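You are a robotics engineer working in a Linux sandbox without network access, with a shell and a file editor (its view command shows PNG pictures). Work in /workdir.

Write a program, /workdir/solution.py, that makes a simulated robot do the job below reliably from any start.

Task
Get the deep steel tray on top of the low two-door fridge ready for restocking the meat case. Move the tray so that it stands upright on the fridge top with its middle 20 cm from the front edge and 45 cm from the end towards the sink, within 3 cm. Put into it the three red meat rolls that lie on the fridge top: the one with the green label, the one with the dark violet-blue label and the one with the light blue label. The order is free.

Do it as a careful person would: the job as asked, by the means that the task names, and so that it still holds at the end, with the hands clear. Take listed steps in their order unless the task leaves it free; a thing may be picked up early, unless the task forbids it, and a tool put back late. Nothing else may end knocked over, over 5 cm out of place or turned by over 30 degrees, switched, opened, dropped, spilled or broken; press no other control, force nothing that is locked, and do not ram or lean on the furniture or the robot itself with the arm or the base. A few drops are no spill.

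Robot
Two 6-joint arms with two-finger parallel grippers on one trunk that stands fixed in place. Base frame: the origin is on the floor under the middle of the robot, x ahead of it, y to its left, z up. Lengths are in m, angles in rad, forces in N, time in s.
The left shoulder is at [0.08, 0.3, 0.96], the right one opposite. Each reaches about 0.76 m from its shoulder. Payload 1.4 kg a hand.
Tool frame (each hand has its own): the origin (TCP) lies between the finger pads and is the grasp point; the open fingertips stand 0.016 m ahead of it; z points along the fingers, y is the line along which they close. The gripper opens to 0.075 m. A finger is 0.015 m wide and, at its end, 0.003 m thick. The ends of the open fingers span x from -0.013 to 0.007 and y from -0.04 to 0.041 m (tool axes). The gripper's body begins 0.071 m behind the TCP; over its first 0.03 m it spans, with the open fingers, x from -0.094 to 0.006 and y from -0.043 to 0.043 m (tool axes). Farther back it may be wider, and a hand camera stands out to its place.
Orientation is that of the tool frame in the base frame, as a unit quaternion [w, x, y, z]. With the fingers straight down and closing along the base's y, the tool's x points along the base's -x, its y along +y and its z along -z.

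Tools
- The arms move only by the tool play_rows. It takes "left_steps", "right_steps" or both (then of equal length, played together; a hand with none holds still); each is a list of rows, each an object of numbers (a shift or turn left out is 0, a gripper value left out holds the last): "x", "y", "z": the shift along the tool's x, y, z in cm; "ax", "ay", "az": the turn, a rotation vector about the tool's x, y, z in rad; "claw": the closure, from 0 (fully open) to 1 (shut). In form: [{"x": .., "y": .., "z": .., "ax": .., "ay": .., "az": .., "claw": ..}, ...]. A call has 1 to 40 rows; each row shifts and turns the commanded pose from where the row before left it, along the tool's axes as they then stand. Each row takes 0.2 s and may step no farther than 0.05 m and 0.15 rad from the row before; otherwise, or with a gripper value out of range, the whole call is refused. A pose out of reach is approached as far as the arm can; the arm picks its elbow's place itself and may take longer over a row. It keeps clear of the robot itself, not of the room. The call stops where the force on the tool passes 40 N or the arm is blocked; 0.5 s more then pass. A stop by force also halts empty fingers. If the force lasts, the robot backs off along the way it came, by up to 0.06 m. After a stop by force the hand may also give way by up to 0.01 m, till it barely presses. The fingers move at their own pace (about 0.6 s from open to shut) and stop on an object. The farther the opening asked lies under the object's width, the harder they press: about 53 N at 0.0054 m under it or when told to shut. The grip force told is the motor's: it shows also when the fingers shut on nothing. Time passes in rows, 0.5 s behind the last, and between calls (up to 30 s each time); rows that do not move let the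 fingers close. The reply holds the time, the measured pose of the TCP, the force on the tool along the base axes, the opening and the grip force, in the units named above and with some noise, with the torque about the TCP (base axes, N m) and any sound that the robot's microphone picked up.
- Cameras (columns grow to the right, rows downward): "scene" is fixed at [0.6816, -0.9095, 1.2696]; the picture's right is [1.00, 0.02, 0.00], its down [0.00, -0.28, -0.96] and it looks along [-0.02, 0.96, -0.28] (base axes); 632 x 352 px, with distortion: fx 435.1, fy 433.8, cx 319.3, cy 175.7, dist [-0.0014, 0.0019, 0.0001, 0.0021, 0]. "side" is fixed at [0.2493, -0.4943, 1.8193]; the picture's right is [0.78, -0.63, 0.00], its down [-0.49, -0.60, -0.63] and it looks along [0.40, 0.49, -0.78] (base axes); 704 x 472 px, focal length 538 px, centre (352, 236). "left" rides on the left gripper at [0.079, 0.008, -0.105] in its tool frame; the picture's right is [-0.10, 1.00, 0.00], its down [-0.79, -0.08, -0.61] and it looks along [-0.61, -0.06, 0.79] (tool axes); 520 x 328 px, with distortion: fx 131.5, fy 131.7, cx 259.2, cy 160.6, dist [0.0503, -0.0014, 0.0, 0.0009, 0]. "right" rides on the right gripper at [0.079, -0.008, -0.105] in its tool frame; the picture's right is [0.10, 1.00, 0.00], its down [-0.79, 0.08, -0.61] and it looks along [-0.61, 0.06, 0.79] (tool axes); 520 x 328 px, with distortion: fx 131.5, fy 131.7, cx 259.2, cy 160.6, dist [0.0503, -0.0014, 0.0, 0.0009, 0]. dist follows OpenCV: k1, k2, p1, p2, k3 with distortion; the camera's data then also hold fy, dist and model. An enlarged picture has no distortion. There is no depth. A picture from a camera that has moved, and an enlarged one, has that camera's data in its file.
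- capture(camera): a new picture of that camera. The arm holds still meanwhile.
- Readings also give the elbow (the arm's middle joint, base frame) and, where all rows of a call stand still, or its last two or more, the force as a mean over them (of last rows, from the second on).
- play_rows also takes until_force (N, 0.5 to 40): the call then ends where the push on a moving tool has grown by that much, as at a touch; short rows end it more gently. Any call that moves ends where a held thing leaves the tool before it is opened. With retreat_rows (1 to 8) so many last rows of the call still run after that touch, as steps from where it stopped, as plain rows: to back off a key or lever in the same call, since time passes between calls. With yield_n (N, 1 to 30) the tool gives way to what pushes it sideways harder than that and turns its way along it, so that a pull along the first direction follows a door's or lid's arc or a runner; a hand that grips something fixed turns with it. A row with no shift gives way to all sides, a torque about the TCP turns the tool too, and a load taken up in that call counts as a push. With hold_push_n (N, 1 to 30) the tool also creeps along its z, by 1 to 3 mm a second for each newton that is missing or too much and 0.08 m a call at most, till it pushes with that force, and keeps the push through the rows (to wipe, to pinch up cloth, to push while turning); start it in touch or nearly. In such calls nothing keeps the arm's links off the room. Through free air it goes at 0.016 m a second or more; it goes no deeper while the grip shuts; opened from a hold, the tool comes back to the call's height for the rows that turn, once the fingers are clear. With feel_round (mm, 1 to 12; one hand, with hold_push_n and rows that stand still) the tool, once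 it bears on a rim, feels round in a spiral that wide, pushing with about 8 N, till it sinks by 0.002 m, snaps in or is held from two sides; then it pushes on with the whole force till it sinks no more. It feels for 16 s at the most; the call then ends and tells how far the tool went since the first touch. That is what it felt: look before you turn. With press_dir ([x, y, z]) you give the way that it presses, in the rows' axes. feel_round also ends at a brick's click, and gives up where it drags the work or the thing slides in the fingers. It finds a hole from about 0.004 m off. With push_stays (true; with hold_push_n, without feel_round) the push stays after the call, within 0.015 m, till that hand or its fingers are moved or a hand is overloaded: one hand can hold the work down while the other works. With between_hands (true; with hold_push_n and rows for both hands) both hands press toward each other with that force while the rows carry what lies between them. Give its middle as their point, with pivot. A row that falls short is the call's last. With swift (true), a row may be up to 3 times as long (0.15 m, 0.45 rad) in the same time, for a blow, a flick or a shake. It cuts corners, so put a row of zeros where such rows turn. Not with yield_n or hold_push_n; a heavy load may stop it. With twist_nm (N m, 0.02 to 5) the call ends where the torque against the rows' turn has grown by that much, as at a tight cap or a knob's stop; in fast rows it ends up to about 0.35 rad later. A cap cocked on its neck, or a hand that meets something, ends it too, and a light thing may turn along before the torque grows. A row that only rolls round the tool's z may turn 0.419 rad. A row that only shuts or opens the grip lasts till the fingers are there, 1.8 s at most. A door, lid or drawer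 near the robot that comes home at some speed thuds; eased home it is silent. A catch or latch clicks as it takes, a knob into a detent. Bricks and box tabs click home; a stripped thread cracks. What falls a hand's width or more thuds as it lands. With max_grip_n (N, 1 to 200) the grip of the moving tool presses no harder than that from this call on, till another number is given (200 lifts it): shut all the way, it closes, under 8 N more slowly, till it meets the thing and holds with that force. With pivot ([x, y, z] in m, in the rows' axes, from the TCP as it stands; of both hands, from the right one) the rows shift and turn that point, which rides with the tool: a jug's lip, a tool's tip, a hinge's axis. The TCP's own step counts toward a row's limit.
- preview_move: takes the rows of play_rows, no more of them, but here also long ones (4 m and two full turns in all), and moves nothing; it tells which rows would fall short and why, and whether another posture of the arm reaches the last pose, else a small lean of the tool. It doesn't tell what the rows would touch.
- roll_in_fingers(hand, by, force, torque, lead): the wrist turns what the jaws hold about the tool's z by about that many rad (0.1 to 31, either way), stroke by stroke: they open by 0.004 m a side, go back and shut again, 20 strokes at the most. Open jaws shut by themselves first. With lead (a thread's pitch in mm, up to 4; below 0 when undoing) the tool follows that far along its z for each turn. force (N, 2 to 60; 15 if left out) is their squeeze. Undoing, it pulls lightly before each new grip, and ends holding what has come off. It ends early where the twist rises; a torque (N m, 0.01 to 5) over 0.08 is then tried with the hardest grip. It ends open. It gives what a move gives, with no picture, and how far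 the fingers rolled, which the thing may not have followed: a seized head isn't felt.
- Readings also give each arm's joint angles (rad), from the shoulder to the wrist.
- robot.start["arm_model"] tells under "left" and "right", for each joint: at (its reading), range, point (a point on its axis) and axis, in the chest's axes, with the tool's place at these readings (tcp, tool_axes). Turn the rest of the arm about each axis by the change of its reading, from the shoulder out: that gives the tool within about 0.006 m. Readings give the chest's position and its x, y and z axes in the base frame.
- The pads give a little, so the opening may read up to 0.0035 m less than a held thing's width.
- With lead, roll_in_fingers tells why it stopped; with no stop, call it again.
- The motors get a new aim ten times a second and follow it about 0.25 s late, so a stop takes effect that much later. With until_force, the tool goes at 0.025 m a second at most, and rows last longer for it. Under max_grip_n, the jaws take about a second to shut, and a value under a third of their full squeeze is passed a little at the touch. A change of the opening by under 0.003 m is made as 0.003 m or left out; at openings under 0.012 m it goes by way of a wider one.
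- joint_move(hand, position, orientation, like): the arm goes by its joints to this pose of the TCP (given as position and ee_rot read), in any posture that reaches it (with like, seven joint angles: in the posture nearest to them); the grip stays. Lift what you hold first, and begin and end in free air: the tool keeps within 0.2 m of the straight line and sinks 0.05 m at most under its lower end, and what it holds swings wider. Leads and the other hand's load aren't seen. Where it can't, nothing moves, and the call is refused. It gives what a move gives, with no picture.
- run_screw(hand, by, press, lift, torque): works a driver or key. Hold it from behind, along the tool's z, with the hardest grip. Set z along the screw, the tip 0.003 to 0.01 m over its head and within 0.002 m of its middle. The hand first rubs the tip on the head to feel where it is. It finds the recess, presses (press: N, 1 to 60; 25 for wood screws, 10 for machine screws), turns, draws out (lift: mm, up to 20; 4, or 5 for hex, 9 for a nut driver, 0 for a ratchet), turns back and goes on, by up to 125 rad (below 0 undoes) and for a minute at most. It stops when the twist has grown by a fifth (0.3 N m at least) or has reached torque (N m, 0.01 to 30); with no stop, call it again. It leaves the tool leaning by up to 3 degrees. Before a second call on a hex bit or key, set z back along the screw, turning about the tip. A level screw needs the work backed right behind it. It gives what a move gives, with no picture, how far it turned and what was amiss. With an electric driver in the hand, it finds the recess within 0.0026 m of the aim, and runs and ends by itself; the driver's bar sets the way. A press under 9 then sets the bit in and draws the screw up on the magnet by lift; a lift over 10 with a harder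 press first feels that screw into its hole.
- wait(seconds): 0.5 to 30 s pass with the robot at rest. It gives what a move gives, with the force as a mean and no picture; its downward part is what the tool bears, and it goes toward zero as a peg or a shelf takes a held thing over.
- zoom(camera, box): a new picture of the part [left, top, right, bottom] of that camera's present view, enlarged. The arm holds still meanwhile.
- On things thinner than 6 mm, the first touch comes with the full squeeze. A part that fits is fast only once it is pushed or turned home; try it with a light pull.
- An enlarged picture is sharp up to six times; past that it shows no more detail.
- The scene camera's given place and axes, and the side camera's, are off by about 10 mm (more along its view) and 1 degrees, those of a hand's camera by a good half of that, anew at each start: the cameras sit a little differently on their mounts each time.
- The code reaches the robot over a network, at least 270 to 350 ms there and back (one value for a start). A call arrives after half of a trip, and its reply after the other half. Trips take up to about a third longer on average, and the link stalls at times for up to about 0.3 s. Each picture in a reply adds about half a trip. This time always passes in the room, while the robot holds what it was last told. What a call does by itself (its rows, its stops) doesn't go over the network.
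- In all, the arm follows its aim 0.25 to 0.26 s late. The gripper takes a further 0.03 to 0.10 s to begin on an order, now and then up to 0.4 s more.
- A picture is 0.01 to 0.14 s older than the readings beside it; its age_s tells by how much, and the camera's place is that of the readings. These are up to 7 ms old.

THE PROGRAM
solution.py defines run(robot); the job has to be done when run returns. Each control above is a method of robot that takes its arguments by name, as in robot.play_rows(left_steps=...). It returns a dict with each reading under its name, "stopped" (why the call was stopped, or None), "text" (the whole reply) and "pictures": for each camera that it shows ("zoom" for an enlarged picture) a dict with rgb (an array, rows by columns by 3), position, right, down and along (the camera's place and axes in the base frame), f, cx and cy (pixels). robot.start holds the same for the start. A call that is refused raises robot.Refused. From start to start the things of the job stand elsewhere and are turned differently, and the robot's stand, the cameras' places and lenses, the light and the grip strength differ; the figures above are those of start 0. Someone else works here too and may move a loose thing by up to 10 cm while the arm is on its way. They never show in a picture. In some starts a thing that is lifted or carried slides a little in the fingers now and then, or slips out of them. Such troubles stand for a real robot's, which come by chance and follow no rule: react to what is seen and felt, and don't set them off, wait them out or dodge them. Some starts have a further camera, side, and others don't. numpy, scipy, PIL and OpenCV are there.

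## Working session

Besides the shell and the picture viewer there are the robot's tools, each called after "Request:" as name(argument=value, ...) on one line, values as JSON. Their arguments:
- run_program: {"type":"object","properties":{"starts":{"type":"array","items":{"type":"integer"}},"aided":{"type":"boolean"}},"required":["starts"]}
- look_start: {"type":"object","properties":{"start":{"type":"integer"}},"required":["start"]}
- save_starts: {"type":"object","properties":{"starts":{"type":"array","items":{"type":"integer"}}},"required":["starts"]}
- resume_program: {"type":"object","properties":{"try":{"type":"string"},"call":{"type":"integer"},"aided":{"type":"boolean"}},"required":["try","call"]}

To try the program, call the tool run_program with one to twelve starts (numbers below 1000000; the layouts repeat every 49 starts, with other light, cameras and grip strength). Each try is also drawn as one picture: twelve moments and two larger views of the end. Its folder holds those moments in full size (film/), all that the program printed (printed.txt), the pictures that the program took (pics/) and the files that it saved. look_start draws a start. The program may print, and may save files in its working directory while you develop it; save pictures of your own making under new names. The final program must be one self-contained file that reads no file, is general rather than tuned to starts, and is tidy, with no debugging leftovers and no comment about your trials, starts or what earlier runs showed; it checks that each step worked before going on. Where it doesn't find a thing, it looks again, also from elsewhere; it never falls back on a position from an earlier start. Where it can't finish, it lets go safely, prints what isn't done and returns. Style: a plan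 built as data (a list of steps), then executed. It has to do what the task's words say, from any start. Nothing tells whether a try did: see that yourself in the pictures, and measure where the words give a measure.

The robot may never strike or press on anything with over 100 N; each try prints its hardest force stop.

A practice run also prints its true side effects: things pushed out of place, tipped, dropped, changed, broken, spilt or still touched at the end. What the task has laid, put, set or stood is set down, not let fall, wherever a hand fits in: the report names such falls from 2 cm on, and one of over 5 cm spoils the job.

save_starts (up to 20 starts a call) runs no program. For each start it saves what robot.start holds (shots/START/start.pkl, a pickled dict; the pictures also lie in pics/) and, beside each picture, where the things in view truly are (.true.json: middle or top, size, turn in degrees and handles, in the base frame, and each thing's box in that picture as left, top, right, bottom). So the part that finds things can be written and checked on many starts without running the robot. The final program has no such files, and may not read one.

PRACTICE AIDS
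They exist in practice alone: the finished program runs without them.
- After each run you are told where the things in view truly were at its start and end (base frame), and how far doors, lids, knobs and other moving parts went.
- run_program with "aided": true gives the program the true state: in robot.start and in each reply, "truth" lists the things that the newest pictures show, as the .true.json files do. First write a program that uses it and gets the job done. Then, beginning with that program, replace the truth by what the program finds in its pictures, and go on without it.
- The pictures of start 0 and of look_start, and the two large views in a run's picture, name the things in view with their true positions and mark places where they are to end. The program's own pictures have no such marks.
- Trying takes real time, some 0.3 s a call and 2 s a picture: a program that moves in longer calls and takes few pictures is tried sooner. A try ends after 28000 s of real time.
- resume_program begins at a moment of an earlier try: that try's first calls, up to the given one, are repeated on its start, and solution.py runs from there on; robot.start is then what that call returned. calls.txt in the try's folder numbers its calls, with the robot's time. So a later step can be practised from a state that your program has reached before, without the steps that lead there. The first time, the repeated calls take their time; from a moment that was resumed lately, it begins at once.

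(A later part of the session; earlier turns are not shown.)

Request:
run_program(starts=[0,33,5,24,26,37], aided=true)

```text
start 0: the program ran to its end; ended at 519 s after 263 calls; force stops 0; side effects: none; picture: runs/013_start0/film.png
truly, at the start (base frame, m): steel pan middle [0.627, 0.284, 0.92], turned -90.0 degrees; bench fridge top top [0.698, 0.13, 0.87], turned -90.0 degrees; one-pound lean beef roll middle [0.56, -0.253, 0.901], turned -55.0 degrees; one-pound ground sirloin roll middle [0.404, -0.126, 0.901], turned 99.0 degrees; one-pound ground round roll middle [0.753, -0.152, 0.901], turned -13.0 degrees; left bench fridge door middle [0.37, 0.353, 0.546], turned to 0.0 degrees (shut 0.0, open 105.0); right bench fridge door middle [0.37, -0.093, 0.546], turned to 0.0 degrees (shut 0.0, open 105.0)
truly, at the end (base frame, m): steel pan middle [0.547, 0.14, 0.92], turned -88.0 degrees; bench fridge top top [0.698, 0.13, 0.87], turned -90.0 degrees; one-pound lean beef roll middle [0.551, 0.06, 0.905], turned 8.0 degrees; one-pound ground sirloin roll middle [0.55, 0.224, 0.905], turned -179.0 degrees; one-pound ground round roll middle [0.546, 0.135, 0.905], turned -177.0 degrees
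truly, parts that move: left bench fridge door turns from 0 (shut) to 105 (open) degrees: 0 at the start, 0 to 0 on the way, 0 at the end; right bench fridge door turns from 0 (shut) to 105 (open) degrees: 0 at the start, 0 to 0 on the way, 0 at the end
While putting the roll with the light blue label into the tray: the right arm was stopped: out of reach
While putting the roll with the light blue label into the tray: the left arm was stopped: out of reach
While putting the roll with the light blue label into the tray: the left arm was stopped: out of reach
The tray is at its place with the three rolls in it.

start 33: the program ran to its end; ended at 275 s after 133 calls; force stops 0; side effects: none; picture: runs/013_start33/film.png
truly, at the start (base frame, m): steel pan middle [0.618, 0.292, 0.92], turned -90.0 degrees; bench fridge top top [0.698, 0.13, 0.87], turned -90.0 degrees; one-pound lean beef roll middle [0.476, -0.253, 0.901], turned -168.0 degrees; one-pound ground sirloin roll middle [0.477, -0.057, 0.901], turned -89.0 degrees; one-pound ground round roll middle [0.644, -0.163, 0.901], turned 120.0 degrees; left bench fridge door middle [0.37, 0.353, 0.546], turned to 0.0 degrees (shut 0.0, open 105.0); right bench fridge door middle [0.37, -0.093, 0.546], turned to 0.0 degrees (shut 0.0, open 105.0)
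truly, at the end (base frame, m): steel pan middle [0.488, 0.298, 0.92], turned -85.0 degrees; bench fridge top top [0.698, 0.13, 0.87], turned -90.0 degrees; one-pound lean beef roll middle [0.42, 0.035, 0.901], turned -130.0 degrees; one-pound ground sirloin roll middle [0.491, 0.223, 0.905], turned 7.0 degrees; one-pound ground round roll middle [0.644, -0.163, 0.901], turned 120.0 degrees
truly, parts that move: left bench fridge door turns from 0 (shut) to 105 (open) degrees: 0 at the start, 0 to 0 on the way, 0 at the end; right bench fridge door turns from 0 (shut) to 105 (open) degrees: 0 at the start, 0 to 0 on the way, 0 at the end
While putting the roll with the green label into the tray: the left hand finds no way down
While putting the roll with the green label into the tray: the left arm was stopped: out of reach
CRASH

start 5: the program ran to its end; ended at 1126 s after 565 calls; force stops 0; side effects: none; picture: runs/013_start5/film.png
truly, at the start (base frame, m): steel pan middle [0.594, 0.349, 0.92], turned -90.0 degrees; bench fridge top top [0.698, 0.13, 0.87], turned -90.0 degrees; one-pound lean beef roll middle [0.604, -0.205, 0.901], turned -105.0 degrees; one-pound ground sirloin roll middle [0.431, -0.196, 0.901], turned -167.0 degrees; one-pound ground round roll middle [0.836, -0.222, 0.901], turned 9.0 degrees; left bench fridge door middle [0.37, 0.353, 0.546], turned to 0.0 degrees (shut 0.0, open 105.0); right bench fridge door middle [0.37, -0.093, 0.546], turned to 0.0 degrees (shut 0.0, open 105.0)
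truly, at the end (base frame, m): steel pan middle [0.542, 0.137, 0.92], turned -122.0 degrees; bench fridge top top [0.698, 0.13, 0.87], turned -90.0 degrees; one-pound lean beef roll middle [0.507, 0.029, 0.905], turned 148.0 degrees; one-pound ground sirloin roll middle [0.593, 0.135, 0.905], turned -73.0 degrees; one-pound ground round roll middle [0.836, -0.222, 0.901], turned 9.0 degrees
truly, parts that move: left bench fridge door turns from 0 (shut) to 105 (open) degrees: 0 at the start, 0 to 0 on the way, 0 at the end; right bench fridge door turns from 0 (shut) to 105 (open) degrees: 0 at the start, 0 to 0 on the way, 0 at the end; lid release turns from 0 (shut) to 14 (open) degrees: -0 at the start, -0 to -0 on the way, -0 at the end
While putting the roll with the light blue label into the tray: the roll with the light blue label isn't where it was
While putting the roll with the light blue label into the tray: the right hand finds no way down
While putting the roll with the light blue label into the tray: the right hand finds no way down
While putting the roll with the light blue label into the tray: the roll with the light blue label isn't where it was
While putting the roll with the light blue label into the tray: the roll with the light blue label isn't where it was
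While putting the roll with the light blue label into the tray: the roll with the light blue label isn't where it was
While putting the roll with the light blue label into the tray: the roll with the light blue label isn't where it was
While putting the roll with the light blue label into the tray: the roll with the light blue label isn't where it was
While putting the roll with the light blue label into the tray: the roll with the light blue label isn't where it was
While putting the roll with the light blue label into the tray: the roll with the light blue label isn't where it was
While putting the roll with the light blue label into the tray: the right hand finds no way down
While putting the roll with the light blue label into the tray: the right hand finds no way down
While setting the tray at its place: the left arm was stopped: out of reach
While setting the tray at its place: the left arm was stopped: out of reach
While setting the tray at its place: the left arm was stopped: out of reach
Not done: putting the roll with the light blue label into the tray

start 24: the program ran to its end; ended at 1144 s after 633 calls; force stops 0; side effects: none; picture: runs/013_start24/film.png
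truly, at the start (base frame, m): steel pan middle [0.527, 0.27, 0.92], turned -90.0 degrees; bench fridge top top [0.698, 0.13, 0.87], turned -90.0 degrees; one-pound lean beef roll middle [0.599, -0.224, 0.901], turned -101.0 degrees; one-pound ground sirloin roll middle [0.425, -0.113, 0.901], turned 135.0 degrees; one-pound ground round roll middle [0.819, -0.228, 0.901], turned 114.0 degrees; left bench fridge door middle [0.37, 0.353, 0.546], turned to 0.0 degrees (shut 0.0, open 105.0); right bench fridge door middle [0.37, -0.093, 0.546], turned to 0.0 degrees (shut 0.0, open 105.0)
truly, at the end (base frame, m): steel pan middle [0.538, 0.393, 0.92], turned -106.0 degrees; bench fridge top top [0.698, 0.13, 0.87], turned -90.0 degrees; one-pound lean beef roll middle [0.554, 0.495, 0.906], turned -24.0 degrees; one-pound ground sirloin roll middle [0.53, 0.368, 0.905], turned 165.0 degrees; one-pound ground round roll middle [0.819, -0.228, 0.901], turned 114.0 degrees
truly, parts that move: left bench fridge door turns from 0 (shut) to 105 (open) degrees: 0 at the start, 0 to 0 on the way, 0 at the end; right bench fridge door turns from 0 (shut) to 105 (open) degrees: 0 at the start, 0 to 0 on the way, 0 at the end; lid release turns from 0 (shut) to 14 (open) degrees: -0 at the start, -0 to -0 on the way, -0 at the end

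While bringing the tray within easy reach: the left hand didn't get the tray's rim
While bringing the tray within easy reach: the left hand didn't get the tray's rim
While putting the roll with the violet-blue label into the tray: the tray isn't where it was
While putting the roll with the green label into the tray: something is in the left hand's way
While putting the roll with the green label into the tray: something is in the left hand's way
While bringing the tray within easy reach: the left hand didn't get the tray's rim
While bringing the tray within easy reach: the left hand didn't get the tray's rim
While putting the roll with the green label into the tray: something is in the left hand's way
While putting the roll with the light blue label into the tray: the right hand finds no way down
While putting the roll with the light blue label into the tray: the right hand finds no way down
While putting the roll with the light blue label into the tray: the right hand finds no way down
While putting the roll with the light blue label into the tray: the right hand finds no way down
While putting the roll with the light blue label into the tray: the right hand finds no way down
While putting the roll with the light blue label into the tray: the right hand finds no way down
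While putting the roll with the light blue label into the tray: the right hand finds no way down
While putting the roll with the light blue label into the tray: the right hand finds no way down
While putting the roll with the light blue label into the tray: the right hand finds no way down
While putting the roll with the light blue label into the tray: the right hand finds no way down
While putting the roll with the light blue label into the tray: the right hand finds no way down
While putting the roll with the light blue label into the tray: the right hand finds no way down
While setting the tray at its place: the left hand didn't get the tray's rim
While setting the tray at its place: the left hand didn't get the tray's rim
While setting the tray at its place: the left hand didn't get the tray's rim
While setting the tray at its place: the left hand didn't get the tray's rim
While setting the tray at its place: the left hand didn't get the tray's rim
While setting the tray at its place: the tray isn't where it was
While setting the tray at its place: the left hand didn't get the tray's rim
Not done: putting the roll with the light blue label into the tray; setting the tray at its place

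start 26: the program ran to its end; ended at 3197 s after 955 calls; force stops 0; side effects: none; picture: runs/013_start26/film.png
truly, at the start (base frame, m): steel pan middle [0.671, 0.212, 0.92], turned -90.0 degrees; bench fridge top top [0.748, 0.18, 0.87], turned -90.0 degrees; one-pound lean beef roll middle [0.508, -0.136, 0.901], turned 95.0 degrees; one-pound ground sirloin roll middle [0.435, 0.057, 0.901], turned 76.0 degrees; one-pound ground round roll middle [0.813, -0.105, 0.901], turned -107.0 degrees; left bench fridge door middle [0.42, 0.403, 0.546], turned to 0.0 degrees (shut 0.0, open 105.0); right bench fridge door middle [0.42, -0.043, 0.546], turned to 0.0 degrees (shut 0.0, open 105.0)
truly, at the end (base frame, m): steel pan middle [0.602, 0.184, 0.92], turned -81.0 degrees; bench fridge top top [0.748, 0.18, 0.87], turned -90.0 degrees; one-pound lean beef roll middle [0.586, 0.094, 0.914], turned -161.0 degrees; one-pound ground sirloin roll middle [0.685, 0.172, 0.905], turned -81.0 degrees; one-pound ground round roll middle [0.58, 0.267, 0.905], turned 179.0 degrees
truly, parts that move: left bench fridge door turns from 0 (shut) to 105 (open) degrees: 0 at the start, 0 to 0 on the way, 0 at the end; right bench fridge door turns from 0 (shut) to 105 (open) degrees: 0 at the start, 0 to 0 on the way, 0 at the end
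While putting the roll with the violet-blue label into the tray: the roll with the violet-blue label isn't to be seen
While putting the roll with the violet-blue label into the tray: the roll with the violet-blue label isn't to be seen
While putting the roll with the violet-blue label into the tray: the roll with the violet-blue label isn't to be seen
While putting the roll with the violet-blue label into the tray: the roll with the violet-blue label isn't to be seen
While putting the roll with the violet-blue label into the tray: the roll with the violet-blue label isn't to be seen
While putting the roll with the violet-blue label into the tray: the roll with the violet-blue label isn't to be seen
While putting the roll with the violet-blue label into the tray: the roll with the violet-blue label isn't to be seen
While putting the roll with the violet-blue label into the tray: the roll with the violet-blue label isn't to be seen
While putting the roll with the violet-blue label into the tray: the right hand finds no way down
While putting the roll with the violet-blue label into the tray: the right hand finds no way down
While putting the roll with the violet-blue label into the tray: the roll with the violet-blue label isn't to be seen
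While putting the roll with the violet-blue label into the tray: the roll with the violet-blue label isn't to be seen
Not done: putting the roll with the violet-blue label into the tray

start 37: the program ran to its end; ended at 383 s after 190 calls; force stops 0; side effects: none; picture: runs/013_start37/film.png
truly, at the start (base frame, m): steel pan middle [0.477, 0.209, 0.92], turned -90.0 degrees; bench fridge top top [0.648, -0.02, 0.87], turned -90.0 degrees; one-pound lean beef roll middle [0.595, -0.397, 0.901], turned 161.0 degrees; one-pound ground sirloin roll middle [0.339, -0.184, 0.901], turned -104.0 degrees; one-pound ground round roll middle [0.8, -0.36, 0.901], turned 16.0 degrees; log card middle [0.5, 0.61, 0.88], turned -86.0 degrees
truly, at the end (base frame, m): steel pan middle [0.502, -0.022, 0.92], turned -82.0 degrees; bench fridge top top [0.648, -0.02, 0.87], turned -90.0 degrees; one-pound lean beef roll middle [0.492, 0.057, 0.905], turned 5.0 degrees; one-pound ground sirloin roll middle [0.517, -0.112, 0.905], turned 5.0 degrees; one-pound ground round roll middle [0.506, -0.032, 0.905], turned 9.0 degrees
truly, parts that move: left bench fridge door turns from 0 (shut) to 105 (open) degrees: 0 at the start, 0 to 0 on the way, 0 at the end; lid release turns from 0 (shut) to 14 (open) degrees: -0 at the start, -0 to -0 on the way, -0 at the end; right bench fridge door turns from 0 (shut) to 105 (open) degrees: 0 at the start, 0 to 0 on the way, 0 at the end; printer lid turns from 0 (shut) to 105 (open) degrees: 0.1 at the start, 0.1 to 0.1 on the way, 0.1 at the end
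The tray is at its place with the three rolls in it.
```

```bash
cd /workdir; cut -c1-220 runs/013_start0/log.txt | sed -n 1,200p | grep -v "grip left 0.0 \|grip right 0.0 "; tail -32 runs/013_start33/log.txt | cut -c1-220
```

```text
   25 SURVEY d01 #1   tray[629 282]0e[ 2 -2]0 g[ 564 -252]-56,s17e[4 1 1]-1 v[ 406 -130]99,s16e[ 2 -4  2]0 l[ 756 -153]-13,s13e[ 3 -1 -1]0 top e[2 0]0.0
   25 MOVE TRAY [490 300]
   40   tray d02 #2  tray[631 284]0e[4 0]0 0.65
   45   down left [-3.162, -0.111, -1.62, 0.008, 0.228, 1.0] miss [1 0 3] 0 cmd [ 0  1 -7]
   48   grip left 0.0154 53.0
   48   tray d03 #3  tray[632 281]-1e[ 5 -3]-1 0.60
   55   slide [-142   19    0] [-143   19   -1] [-1 -3 -1]
   58   open left [364 317 962] [ 1 -1 -1] 0.0751
   66 SURVEY d04 #5   tray[489 300]0e[ 4 -2]0 g[ 565 -252]-54,s7e[ 5  1 -2]1 v[ 408 -129]98,s14e[ 4 -3  0]-1 l[ 756 -153]-14,s12e[ 3 -1 -1]-1 
   66 TAKE left violet-blue IntoTray
   79   roll d05 #6  v[ 407 -133]102,s-19e[ 3 -7  0]3 arm [  6   2 -14] [4 2 2]
   88   down left [0.29, -0.0, 0.004, -1.259, 0.453, 0.0, 0.098, 0.0, -0.013, 0.223] miss [-1  1 -5] 1 cmd [ 1  1 -3]
   91   grip left 0.0632 31.5
  101   load #7 e[0 2 6] 1 foot [-38  38] 0.0632
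  101   tray d06 #8  tray[489 298]-1e[ 4 -4]-1 0.64
  110   down left [0.0, 0.098, 0.0, -0.014, 0.224] miss [-1 -1 10] 2 cmd [6 5 9]
  114   open left [490 395 914] [ 1 -1 -3] 0.0751
  123 SURVEY d07 #10   tray[489 300]0e[ 4 -2]0 g[ 565 -252]-54,s8e[ 5  1 -1]1 v[497 385]-180,s9e[ 6 -1  0]1 l[ 756 -152]-12,s12e[ 3  0 -1]1 
  123 TAKE right green BesideTray
  136   roll d08 #11  g[ 559 -256]-56,s11e[-1 -3  0]-1 arm [-2  1  3] [ 2 -4 -1]
  145   down right [0.525, 0.0, -0.0, -1.454, 0.08, 0.0, -0.0, 0.749, -0.0] miss [ 0 -2 -3] 0 cmd [ 0 -1 -4]
  148   grip right 0.0626 26.9
  157   load #12 e[ 5 -5 -7] 0 foot [-37  37] 0.0626
  162   down right [-0.0, -0.0, 0.749, 0.0] miss [-2 -1  6] 1 cmd [12 12 17]
  167   open right [450   1 894] [-3 -4 -3] 0.0745
  177 SURVEY d09 #14   tray[489 300]0e[ 4 -2]0 g[446   1]43,s17e[ 3  0 -1]0 v[497 386]-179,s7e[6 0 1]2 l[ 758 -152]-14,s11e[ 5  0 -2]-1 
  177 TAKE left green IntoTray
  190   roll d10 #15  g[447  -2]41,s11e[ 4 -3  0]-2 arm [ 5  6 -5] [2 3 2]
  199   down left [0.236, -0.0, 0.0, 1.143, -0.16, -0.0, -0.094, 0.0, 0.033, -0.23] miss [ 0  0 -2] 0 cmd [-1  1 -6]
  202   grip left 0.0624 25.8
  209   load #16 e[-1 -1  1] -3 foot [-39  40] 0.0624
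  209   tray d11 #17  tray[488 299]0e[ 3 -3]0 0.57
  218   down left [-0.0, -0.094, 0.0, 0.06, -0.233] miss [-2  0  9] 1 cmd [ 4 -4  8]
  222   open left [487 205 906] [ 1  1 -2] 0.0751
  232 SURVEY d12 #19   tray[489 300]0e[ 4 -2]0 g[492 217]7,s-23e[ 6 -4 -2]1 v[497 385]-179,s9e[ 6 -1  0]2 l[ 756 -153]-13,s12e[ 3 -1 -1]0 
  232 TAKE right light blue BesideTray
  243   roll d13 #20  l[ 747 -152]-11,s-17e[-6  0  0]2 arm [-8 -4 10] [ 2 -3  1]
  250   down right [0.972, 0.005, 0.002, -1.578, 0.526, 0.0, -0.0, 0.758, 0.015] miss [0 0 3] 0 cmd [ -2   3 -13]
  253   grip right 0.0621 25.9
  263   load #21 e[  9  -2 -15] 0 foot [-51  51] 0.0621
  268   down right [0.0, -0.0, 0.758, 0.015] miss [-4 -4 -8] 1 cmd [19 18 38]
  273    ! right hand out of reach, approached as far as the arm can: row 1 (row 1: the arm can't take that pose from this posture; short by 0.0 m and 0.052 rad)
  273 PRINT While putting the roll with the light blue label into the tray: the right arm was stopped: out of reach
  278   load #22 e[-18 -19  61] 0 foot [-42  41] 0.0751
  284   down right [0.0, 0.0, 0.758, 0.004] miss [-3 -6 -5] 1 cmd [ -3   0 -17]
  287   open right [450  -4 893] [9 6 0] 0.0748
  292   open right [440 -16 961] [ 5  4 10] 0.0751
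  300 SURVEY d14 #24   tray[489 300]0e[ 4 -2]0 g[493 216]7,s-27e[ 7 -5 -4]1 v[498 386]-179,s11e[7 0 0]2 l[456   2]43,s-13e[ 4 -2  0]-1 
  300 TAKE left light blue IntoTray
  314   roll d15 #25  l[456 -13]44,s-20e[  4 -17   0]0 arm [ 5 -7 -4] [1 3 2]
  323   down left [0.256, 0.002, 0.001, 1.484, -0.164, -0.0, 0.005, 0.0, -0.004, 0.082] miss [-2  0  2] 0 cmd [-1  0 -5]
  326   grip left 0.0621 26.7
  332    ! left hand out of reach, approached as far as the arm can: row 14 (row 14: joint 4 at its end (1 is at the shoulder); short by 0.017 m and 0.052 rad)
  332 PRINT While putting the roll with the light blue label into the tray: the left arm was stopped: out of reach
  338   load #26 e[-1 -9  7] -2 foot [-42  43] 0.0621
  342   down left [-0.0, 0.0, 0.714, -0.167] miss [1 1 7] 1 cmd [21 -6 -1]
  347   open left [449   0 908] [-4  1  1] 0.0748
  352   open left [418   2 999] [-15   3  -4] 0.0748
  360 SURVEY d16 #28   tray[489 300]0e[ 4 -2]0 g[492 217]7,s-20e[ 6 -4 -2]1 v[497 385]180,s7e[ 6 -1  0]1 l[453   8]42,s-17e[ 4 -3  0]0 
  360 TAKE left light blue IntoTray
  375   roll d17 #29  l[451  11]43,s-20e[2 0 0]1 arm [ 1  7 -5] [1 2 2]
  383   down left [0.275, -0.0, 0.0, 0.595, -0.159, -0.0, 0.007, 0.0, -0.013, 0.04] miss [ 0  1 -2] 0 cmd [ 14  -1 -22]
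  386   grip left 0.0621 27.0
  393    ! left hand out of reach, approached as far as the arm can: row 14 (row 14: joint 4 at its end (1 is at the shoulder); short by 0.009 m and 0.017 rad)
  393 PRINT While putting the roll with the light blue label into the tray: the left arm was stopped: out of reach
  402   load #30 e[  2 -10   6] -1 foot [-36  35] 0.0621
  406   down left [0.0, -0.0, -2.285, 0.209] miss [2 2 6] 1 cmd [14 -5  3]
  410   open left [451   2 905] [-6  2 -2] 0.0748
  415   open left [436  18 988] [-8  1 -2] 0.0748
  422 SURVEY d18 #32   tray[489 300]0e[ 4 -2]0 g[492 218]7,s-22e[ 6 -3 -2]1 v[498 385]-180,s10e[ 7 -1 -2]1 l[454  17]-128,s8e[5 0 0]1 
  422 TAKE left light blue IntoTray
  437   roll d19 #33  l[451   6]-129,s-5e[  2 -11   0]0 arm [ 2 -6 -7] [2 3 2]
  446   down left [0.273, 0.0, 0.0, -0.539, -0.177, -0.001, 0.007, 0.0, -0.005, 0.055] miss [ 0  1 -4] 1 cmd [  9   1 -19]
  449   grip left 0.0618 27.1
  458   load #34 e[5 1 2] -2 foot [-44  45] 0.0618
  458   tray d20 #35  tray[489 300]0e[ 4 -2]0 0.59
  466   down left [-0.001, 0.007, 0.0, -0.005, 0.055] miss [ 0 -1 12] 1 cmd [ 10   4 -10]
  471   open left [489 306 907] [ 0 -2  0] 0.0748
  480 SURVEY d21 #37   tray[489 300]0e[ 4 -2]0 g[492 217]7,s-22e[ 6 -4 -2]1 v[497 386]-179,s5e[6 0 0]2 l[492 292]180,s2e[ 8 -5 -2]-1 
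  480 MOVE TRAY [550 130]
  491   tray d22 #38  tray[489 300]0e[ 4 -2]0 0.66
  499   down left [1.975, 0.649, -1.138, 0.259, 0.039, 1.0] miss [1 0 1] 1 cmd [  4   0 -20]
  502   grip left 0.0178 53.1
  502   tray d23 #39  tray[489 300]0e[ 4 -1]0 0.64
  508   slide [  61 -170    0] [  58 -168   -1] [-2  1  2]
  510   open left [492 290 962] [-5 -2 -4] 0.0748
  518 SURVEY d24 #41   tray[551 139]2e[ 4 -1]0 g[556  56]7,s-21e[ 5 -4  0]-1 v[557 223]-177,s13e[ 7 -1  0]2 l[552 134]-173,s-18e[ 6 -1  0]4 
  518 PRINT The tray is at its place with the three rolls in it.
  518 cpu 100
  270   open left [413  28 979] [-15   8   4] 0.0749
  275    ! left hand out of reach, approached as far as the arm can: row 13 (row 13: joint 4 at its end (1 is at the shoulder); short by 0.038 m and 0.14 rad)
  275 Traceback (most recent call last):
  File "solution.py", line 1232, in run
    try: plain_run(Spy(robot))
         ~~~~~~~~~^^^^^^^^^^^^
  File "solution.py", line 1125, in run
    job.survey()
    ~~~~~~~~~~^^
  File "solution.py", line 1178, in <lambda>
    old = getattr(cls, name); setattr(cls, name, lambda *a, **k: f(old, *a, **k))
                                                                 ~^^^^^^^^^^^^^^
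  File "solution.py", line 1189, in _
    VIEWS.clear(); old(s); S = s.scene
                   ~~~^^^
  File "solution.py", line 978, in survey
    views += self.look_round(lookout)
             ~~~~~~~~~~~~~~~^^^^^^^^^
  File "solution.py", line 966, in look_round
    arm.travel(lookout * [arm.mirror, 1, 1, 1, arm.mirror, arm.mirror], FULL_OPENING if arm.mount is None else 0)
    ~~~~~~~~~~^^^^^^^^^^^^^^^^^^^^^^^^^^^^^^^^^^^^^^^^^^^^^^^^^^^^^^^^^^^^^^^^^^^^^^^^^^^^^^^^^^^^^^^^^^^^^^^^^^^
  File "solution.py", line 721, in travel
    self.glide(list(zip(p[keep], R[keep])), 0.03 if self.load else 0.045, opening)
    ~~~~~~~~~~^^^^^^^^^^^^^^^^^^^^^^^^^^^^^^^^^^^^^^^^^^^^^^^^^^^^^^^^^^^^^^^^^^^^
  File "solution.py", line 682, in glide
    self.play([{key: float(value) for key, value in row.items()} for row in rows])
    ~~~~~~~~~^^^^^^^^^^^^^^^^^^^^^^^^^^^^^^^^^^^^^^^^^^^^^^^^^^^^^^^^^^^^^^^^^^^^^
  File "solution.py", line 667, in play
    raise Trouble(f"the {self.side} arm was stopped: {self.reading['stopped'] or 'out of reach'}")
<run_path>.Trouble: the left arm was stopped: out of reach

  275 cpu 57
```

```bash
cd /workdir && grep -n "STROKE\|light blue" runs/013_start5/log.txt | head -3; awk '/STROKE|TAKE right light/{f=1} f' runs/013_start5/log.txt | cut -c1-200 | head -24; echo ....; head -40 runs/013_start24/log.txt | cut -c1-200; echo ....;  awk '/STROKE|TAKE right light/{f=1} f' runs/013_start24/log.txt | cut -c1-200 | head -8
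```

```text
38:  236 TAKE right light blue NoneType
40:  252 PRINT While putting the roll with the light blue label into the tray: the roll with the light blue label isn't where it was
43:  263 TAKE right light blue NoneType
  236 TAKE right light blue NoneType
  252   roll d13 #20  l[ 838 -227]10,s9e[ 2 -5 -1]1 arm [0 0 0] [0 0 0]
  252 PRINT While putting the roll with the light blue label into the tray: the roll with the light blue label isn't where it was
  255   open right [ 739 -226  954] [ 1  0 -1] 0.0751
  263 SURVEY d14 #22   tray[491 296]-1e[ 0 -5]0 g[500 206]180,s27e[ 6 -6 -3]3 v[488 379]-13,s1e[ 2 -4 -4]0 l[ 839 -227]11,s11e[ 3 -5 -2]2 
  263 TAKE right light blue NoneType
  279   roll d15 #23  l[ 846 -228]11,s4e[10 -6  0]2 arm [ -1 -10   8] [-1 -2  0]
  279 PRINT While putting the roll with the light blue label into the tray: the right hand finds no way down
  283   open right [ 742 -227  962] [ 0 -1  0] 0.0751
  291 SURVEY d16 #25   tray[491 296]-1e[ 0 -5]0 g[499 205]178,s33e[ 5 -7 -3]1 v[488 379]-13,s2e[ 2 -4 -4]0 l[ 839 -227]9,s13e[ 3 -5 -2]0 
  291 TAKE right light blue NoneType
  308   roll d17 #26  l[ 842 -227]10,s-10e[ 6 -5  0]1 arm [-4 -9 12] [-1 -1  0]
  308 PRINT While putting the roll with the light blue label into the tray: the right hand finds no way down
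  312   open right [ 742 -221  963] [ 0 -2 -2] 0.0751
  320 SURVEY d18 #28   tray[491 296]-1e[ 0 -5]0 g[498 206]178,s31e[ 4 -6 -2]1 v[488 379]-12,s1e[ 2 -4 -4]1 l[ 840 -227]9,s10e[ 4 -5 -1]0 
  320 TAKE right light blue NoneType
  336   roll d19 #29  l[ 840 -227]9,s10e[ 4 -5 -1]0 arm [0 0 0] [0 0 0]
  336 PRINT While putting the roll with the light blue label into the tray: the roll with the light blue label isn't where it was
  340   open right [ 742 -223  956] [ 0 -1 -2] 0.0748
  349 SURVEY d20 #31   tray[491 296]-1e[ 0 -5]0 g[501 204]179,s32e[ 7 -8 -5]2 v[488 378]-13,s5e[ 2 -5 -3]0 l[ 838 -227]9,s9e[ 2 -5 -1]0 
  349 TAKE right light blue NoneType
  365   roll d21 #32  l[ 838 -227]9,s9e[ 2 -5 -1]0 arm [0 0 0] [0 0 0]
  365 PRINT While putting the roll with the light blue label into the tray: the roll with the light blue label isn't where it was
  368   open right [ 741 -226  960] [ 0 -2 -3] 0.0748
....
   11   grip left 0.0 28.1
   23   grip right 0.0 10.2
   23 SURVEY d01 #1   tray[531 277]0e[4 7]0 g[ 628 -206]-96,s13e[29 18  7]5 v[431 -93]138,s15e[ 6 20  5]3 l[ 884 -213]112,s18e[65 15  0]-2 top e[ 2 10]0.1
   23 MOVE TRAY [489 300]
   39   tray d02 #2  tray[534 331]0e[ 7 61]0 0.62
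   42   tray d03 #3  tray[534 325]0e[ 7 55]0 0.63
   50   down left [3.726, 0.607, -2.62, 0.008, 0.151, 1.0] miss [ 0  0 -2] 0 cmd [ 0  1 -2]
   52   grip left 0.0158 51.2
   52   tray d04 #4  tray[443 329]0e[-87  58]1 0.47
   57   slide [ 46 -29   0] [ 47 -29   0] [0 0 1]
   60   open left [452 227 960] [0 1 0] 0.075
   67 SURVEY d05 #6   tray[583 250]0e[6 5]0 g[ 622 -207]-96,s18e[23 17  9]5 v[429 -97]137,s15e[ 4 16  8]2 l[ 874 -214]112,s19e[55 14  2]-2 
   67 MOVE TRAY [489 300]
   80   tray d06 #7  tray[442 113]0e[-135 -132]0 0.40
   85   tray d07 #8  tray[442 113]0e[-135 -132]0 0.37
   91   down left [2.354, -0.453, 1.06, 0.406, -0.067, 1.0] miss [ 0 -1 -1] 0 cmd [-1  0 -4]
   94   grip left 0.0 38.1
   94 PRINT While bringing the tray within easy reach: the left hand didn't get the tray's rim
  100 SURVEY d08 #10   tray[582 251]0e[5 6]0 g[ 617 -210]-97,s14e[18 14 12]4 v[430 -96]137,s14e[ 5 17  6]2 l[ 880 -210]115,s10e[61 18  2]1 
  100 MOVE TRAY [489 300]
  114   tray d09 #11  tray[442 109]0e[-135 -136]0 0.38
  119   tray d10 #12  tray[443 109]0e[-134 -136]0 0.36
  125   down left [2.352, -0.434, 1.539, 0.404, -0.055, 1.0] miss [ 0 -1  0] 0 cmd [ 0  0 -4]
  128   grip left 0.0 37.3
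  128 PRINT While bringing the tray within easy reach: the left hand didn't get the tray's rim
  134 SURVEY d11 #14   tray[580 252]0e[3 7]0 g[ 616 -210]-97,s14e[17 14 10]4 v[430 -98]137,s14e[ 5 15  5]2 l[ 875 -212]117,s10e[56 16  2]3 
  134 MOVE TRAY [489 300]
  144   tray d12 #15  tray[443 283]0e[-134   38]0 0.51
  149   tray d13 #16  tray[442 285]0e[-135   40]0 0.46
  156   down left [3.148, 0.321, -1.641, -0.004, 0.144, 1.0] miss [ 0  1 -1] 0 cmd [-1  2 -1]
  159   grip left 0.0 36.2
  159 PRINT While bringing the tray within easy reach: the left hand didn't get the tray's rim
  166 SURVEY d14 #18   tray[582 250]0e[5 5]0 g[ 618 -210]-98,s16e[19 14 10]3 v[430 -98]136,s13e[ 5 15  8]1 l[ 859 -216]114,s26e[40 12  3]0 
  166 MOVE TRAY [489 300]
  179   tray d15 #19  tray[575 285]-1e[-2 40]-1 0.58
  186   down left [-3.296, -0.17, 2.394, 0.017, -0.174, 1.0] miss [ 0 -1  2] 1 cmd [-1  1 -2]
  188   grip left 0.0162 51.0
  188   tray d16 #20  tray[579 285]2e[ 3 40]3 0.55
  195   slide [-89  15   0] [-92  15  -1] [ 0 -2  0]
  198   open left [365 321 965] [2 0 0] 0.0745
....
  777 STROKE light blue
  777 PRINT While putting the roll with the light blue label into the tray: the right hand finds no way down
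  790 SURVEY d56 #88   tray[540 401]-16e[2 8]0 g[560 507]-26,s6e[ 6 12 -2]-2 v[539 377]167,s-8e[ 9  9 -5]2 l[ 875 -214]116,s5e[56 14  3]2 
  790 STROKE light blue
  790 PRINT While putting the roll with the light blue label into the tray: the right hand finds no way down
  803 SURVEY d57 #90   tray[540 402]-16e[2 9]0 g[561 507]-24,s5e[ 7 12 -4]0 v[540 377]167,s-9e[10  9 -6]2 l[ 871 -214]112,s6e[52 14  4]-2 
  803 STROKE light blue
  803 PRINT While putting the roll with the light blue label into the tray: the right hand finds no way down
```

```bash
cd /workdir && cut -c1-200 runs/013_start26/log.txt | grep -v "  grip\|  open\|  load" | head -90 | cut -c1-190
```

```text
   25 SURVEY d01 #1   tray[669 210]0e[-2 -2]0 g[ 510 -140]94,s14e[ 2 -4 -1]-1 v[437  53]76,s14e[ 2 -4  0]0 l[ 820 -106]-107,s24e[ 7 -1  1]0 top e[-1 -1]0.0
   25 MOVE TRAY [537 300]
   25 TAKE left violet-blue IntoTray
   43   roll d02 #2  v[436  64]77,s11e[1 7 0]1 arm [ 1  2 -5] [ 0 -2  1]
   49   roll d03 #3  v[437  70]80,s-18e[ 2 13  0]4 arm [ 0  8 -6] [-1 -3  2]
   58   down left [0.415, -0.001, 0.003, -2.887, 0.167, 0.013, 0.043, 0.001, 0.999, -0.655] miss [ 0 -1 -2] 0 cmd [-2  0 -6]
   72   tray d04 #5  tray[672 211]-1e[ 1 -1]-1 0.61
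   81   down left [0.015, 0.044, 0.0, 0.93, -0.631] miss [-2 -7 18] 3 cmd [19  7 22]
  163 SURVEY d05 #11 ['the roll with the violet-blue label']  tray[670 212]0e[ 0 -1]0 g[ 509 -139]94,s14e[ 1 -3  0]-1 l[ 818 -106]-107,s23e[ 5 -1 -1]0 
  163 MOVE TRAY [537 300]
  190   tray d06 #12  tray[671 211]0e[ 1 -2]0 0.67
  196   down left [-3.031, -0.722, 0.189, 0.001, -0.281, 1.0] miss [0 0 1] 1 cmd [ 0  3 -6]
  199   tray d07 #13  tray[670 211]0e[ 0 -2]0 0.61
  206   slide [-133   89    0] [-133   91    0] [-1 -4 -1]
  290 SURVEY d08 #19 ['the roll with the violet-blue label']  tray[537 301]-1e[1 0]0 g[ 511 -139]95,s12e[ 3 -3  0]0 l[ 818 -106]-108,s17e[ 5 -1 -1]-1 
  290 PRINT While putting the roll with the violet-blue label into the tray: the roll with the violet-blue label isn't to be seen
  381 SURVEY d09 #25 ['the roll with the violet-blue label']  tray[537 301]-1e[1 0]0 g[ 510 -138]95,s13e[ 2 -2 -1]0 l[ 818 -106]-107,s20e[ 5 -1  0]0 
  381 PRINT While putting the roll with the violet-blue label into the tray: the roll with the violet-blue label isn't to be seen
  473 SURVEY d10 #31 ['the roll with the violet-blue label']  tray[537 301]-1e[1 0]0 g[ 510 -139]94,s12e[ 2 -3 -2]-1 l[ 818 -106]-108,s16e[ 5 -1  0]-1 
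  473 PRINT While putting the roll with the violet-blue label into the tray: the roll with the violet-blue label isn't to be seen
  568 SURVEY d11 #37 ['the roll with the violet-blue label']  tray[537 301]-1e[1 0]0 g[ 511 -139]94,s12e[ 3 -3 -1]-1 l[ 818 -106]-106,s18e[ 5 -1 -1]1 
  568 PRINT While putting the roll with the violet-blue label into the tray: the roll with the violet-blue label isn't to be seen
  661 SURVEY d12 #43 ['the roll with the violet-blue label']  tray[537 301]-1e[1 0]0 g[ 510 -139]95,s14e[ 2 -3 -1]0 l[ 820 -106]-107,s21e[ 7 -1  0]0 
  661 PRINT While putting the roll with the violet-blue label into the tray: the roll with the violet-blue label isn't to be seen
  752 SURVEY d13 #49 ['the roll with the violet-blue label']  tray[537 301]-1e[1 0]0 g[ 510 -139]94,s14e[ 2 -3 -1]-1 l[ 819 -105]-107,s19e[ 6  0 -1]0 
  752 PRINT While putting the roll with the violet-blue label into the tray: the roll with the violet-blue label isn't to be seen
  844 SURVEY d14 #55 ['the roll with the violet-blue label']  tray[537 301]-1e[1 0]0 g[ 511 -138]94,s13e[ 3 -2 -1]-1 l[ 818 -105]-107,s22e[ 5  0 -1]0 
  844 PRINT While putting the roll with the violet-blue label into the tray: the roll with the violet-blue label isn't to be seen
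  934 SURVEY d15 #61 ['the roll with the violet-blue label']  tray[537 301]-1e[1 0]0 g[ 511 -138]94,s12e[ 3 -2  0]-1 l[ 818 -105]-107,s22e[5 0 0]0 
  934 PRINT While putting the roll with the violet-blue label into the tray: the roll with the violet-blue label isn't to be seen
  957 SURVEY d16 #63   tray[537 301]-1e[1 0]0 g[ 512 -139]95,s12e[ 4 -3  0]0 v[688 277]83,s-92e[75  1 -8]-3 l[ 822 -107]-108,s33e[ 9 -2  1]-1 
  957 STROKE violet-blue
  957 PRINT While putting the roll with the violet-blue label into the tray: the right hand finds no way down
  971 SURVEY d17 #65   tray[537 301]-1e[1 0]0 g[ 511 -138]96,s13e[ 3 -2 -1]1 v[688 277]83,s-90e[75  1 -9]-3 l[ 820 -107]-106,s20e[ 7 -2  0]1 
  971 STROKE violet-blue
  971 PRINT While putting the roll with the violet-blue label into the tray: the right hand finds no way down
 1051 SURVEY d18 #71 ['the roll with the violet-blue label']  tray[537 301]-1e[1 0]0 g[ 510 -139]94,s14e[ 2 -3 -1]-1 l[ 819 -105]-106,s16e[6 0 0]1 
 1051 PRINT While putting the roll with the violet-blue label into the tray: the roll with the violet-blue label isn't to be seen
 1141 SURVEY d19 #77 ['the roll with the violet-blue label']  tray[537 301]-1e[1 0]0 g[ 511 -138]94,s12e[ 3 -2  0]-1 l[ 819 -106]-107,s19e[ 6 -1 -1]0 
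 1141 PRINT While putting the roll with the violet-blue label into the tray: the roll with the violet-blue label isn't to be seen
 1233 SURVEY d20 #83 ['the roll with the violet-blue label']  tray[537 301]-1e[1 0]0 g[ 510 -139]95,s14e[ 2 -3 -1]0 l[ 819 -106]-107,s25e[ 6 -1 -1]0 
 1233 TAKE left green IntoTray
 1254   roll d21 #84  g[ 516 -134]97,s8e[8 2 0]2 arm [ 6 -3 -2] [-1 -2  1]
 1263   down left [0.375, 0.02, 0.008, -0.604, 0.575, -0.004, -0.097, 0.0, -0.02, -0.21] miss [1 1 3] 1 cmd [  2   2 -13]
 1275   tray d22 #86  tray[536 301]0e[0 0]1 0.52
 1283   down left [-0.004, -0.098, 0.0, -0.007, -0.211] miss [-12   6  12] 1 cmd [25 -7  4]
 1371 SURVEY d23 #92 ['the roll with the violet-blue label']  tray[537 300]-1e[ 1 -1]0 g[508 213]-173,s65e[ 2 -1 -1]-2 l[ 818 -106]-107,s16e[ 5 -1 -1]0 
 1371 STROKE light blue
 1399   roll d24 #93  l[ 810 -101]-105,s3e[-3  4  0]2 arm [ 0  2 -9] [-1  1  2]
 1406   down right [0.038, 0.411, -1.721, -0.063, 1.333] miss [2 0 3] 1 cmd [ -1  -1 -21]
 1495 SURVEY d25 #99 ['the roll with the violet-blue label']  tray[538 300]-1e[ 2 -1]0 g[509 213]-172,s66e[ 3 -1 -2]-1 l[789 -99]-105,s54e[ 3  0 -1]2 
 1495 STROKE light blue
 1520   roll d26 #100  l[785 -98]-108,s58e[-1  1  0]-1 arm [-2  2 -7] [-2  1  1]
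 1528   down right [0.0, 0.468, -1.695, -0.083, 1.289] miss [1 1 6] 1 cmd [  1  -2 -24]
 1617 SURVEY d27 #106 ['the roll with the violet-blue label']  tray[538 300]-1e[ 2 -1]0 g[509 213]-173,s65e[ 3 -1 -2]-2 l[761 -98]-107,s117e[ 4 -1  1]0 
 1617 TAKE right light blue BesideTray
 1640   roll d28 #107  l[756 -96]-108,s119e[-1  1  0]-1 arm [-4 -4  2] [-2  0  0]
 1649   down right [0.967, 0.004, 0.008, 0.24, -0.707, -0.0, -0.0, 0.755, 0.044] miss [2 1 6] 1 cmd [ -2  -1 -21]
 1664   down right [0.0, 0.0, 0.755, 0.044] miss [-1 -2  1] 1 cmd [17 13 22]
 1751 SURVEY d29 #114 ['the roll with the violet-blue label']  tray[538 300]-1e[ 2 -1]0 g[509 212]-173,s68e[ 3 -2 -3]-2 l[510  -8]-134,s61e[3 1 0]1 
 1751 TAKE left light blue IntoTray
 1774   roll d30 #115  l[508  -9]-135,s62e[1 0 0]0 arm [ 0 -6 -2] [ 0 -1  0]
 1782   down left [0.244, 0.0, 0.005, -0.236, -0.33, -0.007, 0.091, 0.0, -0.233, 0.417] miss [ 0  0 -2] 0 cmd [  3   2 -12]
 1794   tray d31 #117  tray[538 299]-1e[ 2 -2]0 0.54
 1803   down left [-0.007, 0.093, 0.0, -0.224, 0.417] miss [-3 -1 13] 1 cmd [8 8 3]
 1889 SURVEY d32 #123 ['the roll with the violet-blue label']  tray[538 300]-1e[ 2 -1]0 g[508 213]-172,s65e[ 2 -2 -1]-1 l[531 386]168,s8e[2 0 1]-1 
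 1889 MOVE TRAY [597 179]
 1910   tray d33 #124  tray[538 301]-1e[2 0]0 0.61
 1917   down left [2.009, 0.897, 0.925, 0.322, -0.029, 1.0] miss [-1  0  1] 0 cmd [  0  -1 -11]
 1920   tray d34 #125  tray[538 299]0e[ 2 -2]1 0.61
 1926   slide [  59 -120    0] [  57 -120    0] [1 2 2]
 2009 SURVEY d35 #131 ['the roll with the violet-blue label']  tray[600 182]1e[ 2 -1]0 g[574  93]-170,s68e[ 4 -3 -1]0 l[591 268]170,s7e[3 0 2]-1 
 2009 MOVE TRAY [537 300]
 2030   tray d36 #132  tray[600 182]1e[ 2 -1]0 0.71
 2038   down left [1.144, 0.904, 0.223, 0.341, -0.057, 1.0] miss [ 0  2 -1] 0 cmd [  2  -1 -14]
 2040   tray d37 #133  tray[600 182]1e[ 2 -1]0 0.66
 2048   slide [-63 118   0] [-63 122  -1] [-4 -3 -1]
 2128 SURVEY d38 #139 ['the roll with the violet-blue label']  tray[533 301]0e[1 0]0 g[505 213]-172,s65e[ 3 -2 -2]-1 l[527 387]169,s9e[3 1 0]0 
 2128 MOVE TRAY [597 179]
 2145   tray d39 #140  tray[533 301]0e[1 0]0 0.62
 2152   down left [-2.659, -0.999, -1.338, -0.025, 0.147, 1.0] miss [ 0 -1  1] 1 cmd [  1   2 -14]
 2155   tray d40 #141  tray[533 302]-1e[1 1]-1 0.63
 2163   slide [  64 -123    0] [  64 -124    0] [5 5 5]
 2244 SURVEY d41 #147 ['the roll with the violet-blue label']  tray[608 187]5e[1 0]1 g[588  97]-166,s66e[ 4 -2 -1]0 l[594 271]173,s9e[2 0 1]-1 
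 2244 MOVE TRAY [537 300]
 2264   tray d42 #148  tray[608 186]5e[ 1 -1]1 0.70
 2272   down left [1.507, 0.925, -0.105, 0.333, -0.049, 1.0] miss [-1  1 -1] 0 cmd [ 1  1 -9]
 2275   tray d43 #149  tray[608 186]5e[ 1 -1]1 0.68
 2281   slide [-70 114   0] [-69 115   0] [-3 -3 -2]
 2361 SURVEY d44 #155 ['the roll with the violet-blue label']  tray[537 300]4e[1 0]0 g[514 211]-166,s64e[ 2 -1 -1]1 l[525 385]173,s6e[3 0 0]-1 
```

```bash
cd /workdir/runs && python3 - <<'E'
import cv2,numpy as np,glob
a=cv2.imread('013_start24/d01_survey.jpg');b=cv2.imread('013_start26/d08_survey.jpg')[:1312]
c=np.vstack([cv2.imread('013_start5/d13_roll.jpg'),cv2.imread('013_start24/d06_tray.jpg')])
cv2.imwrite('/tmp/m.png',cv2.resize(np.hstack([a,b,c]),None,fx=.64,fy=.64,interpolation=cv2.INTER_AREA))
E
```

```text
(no output)
```

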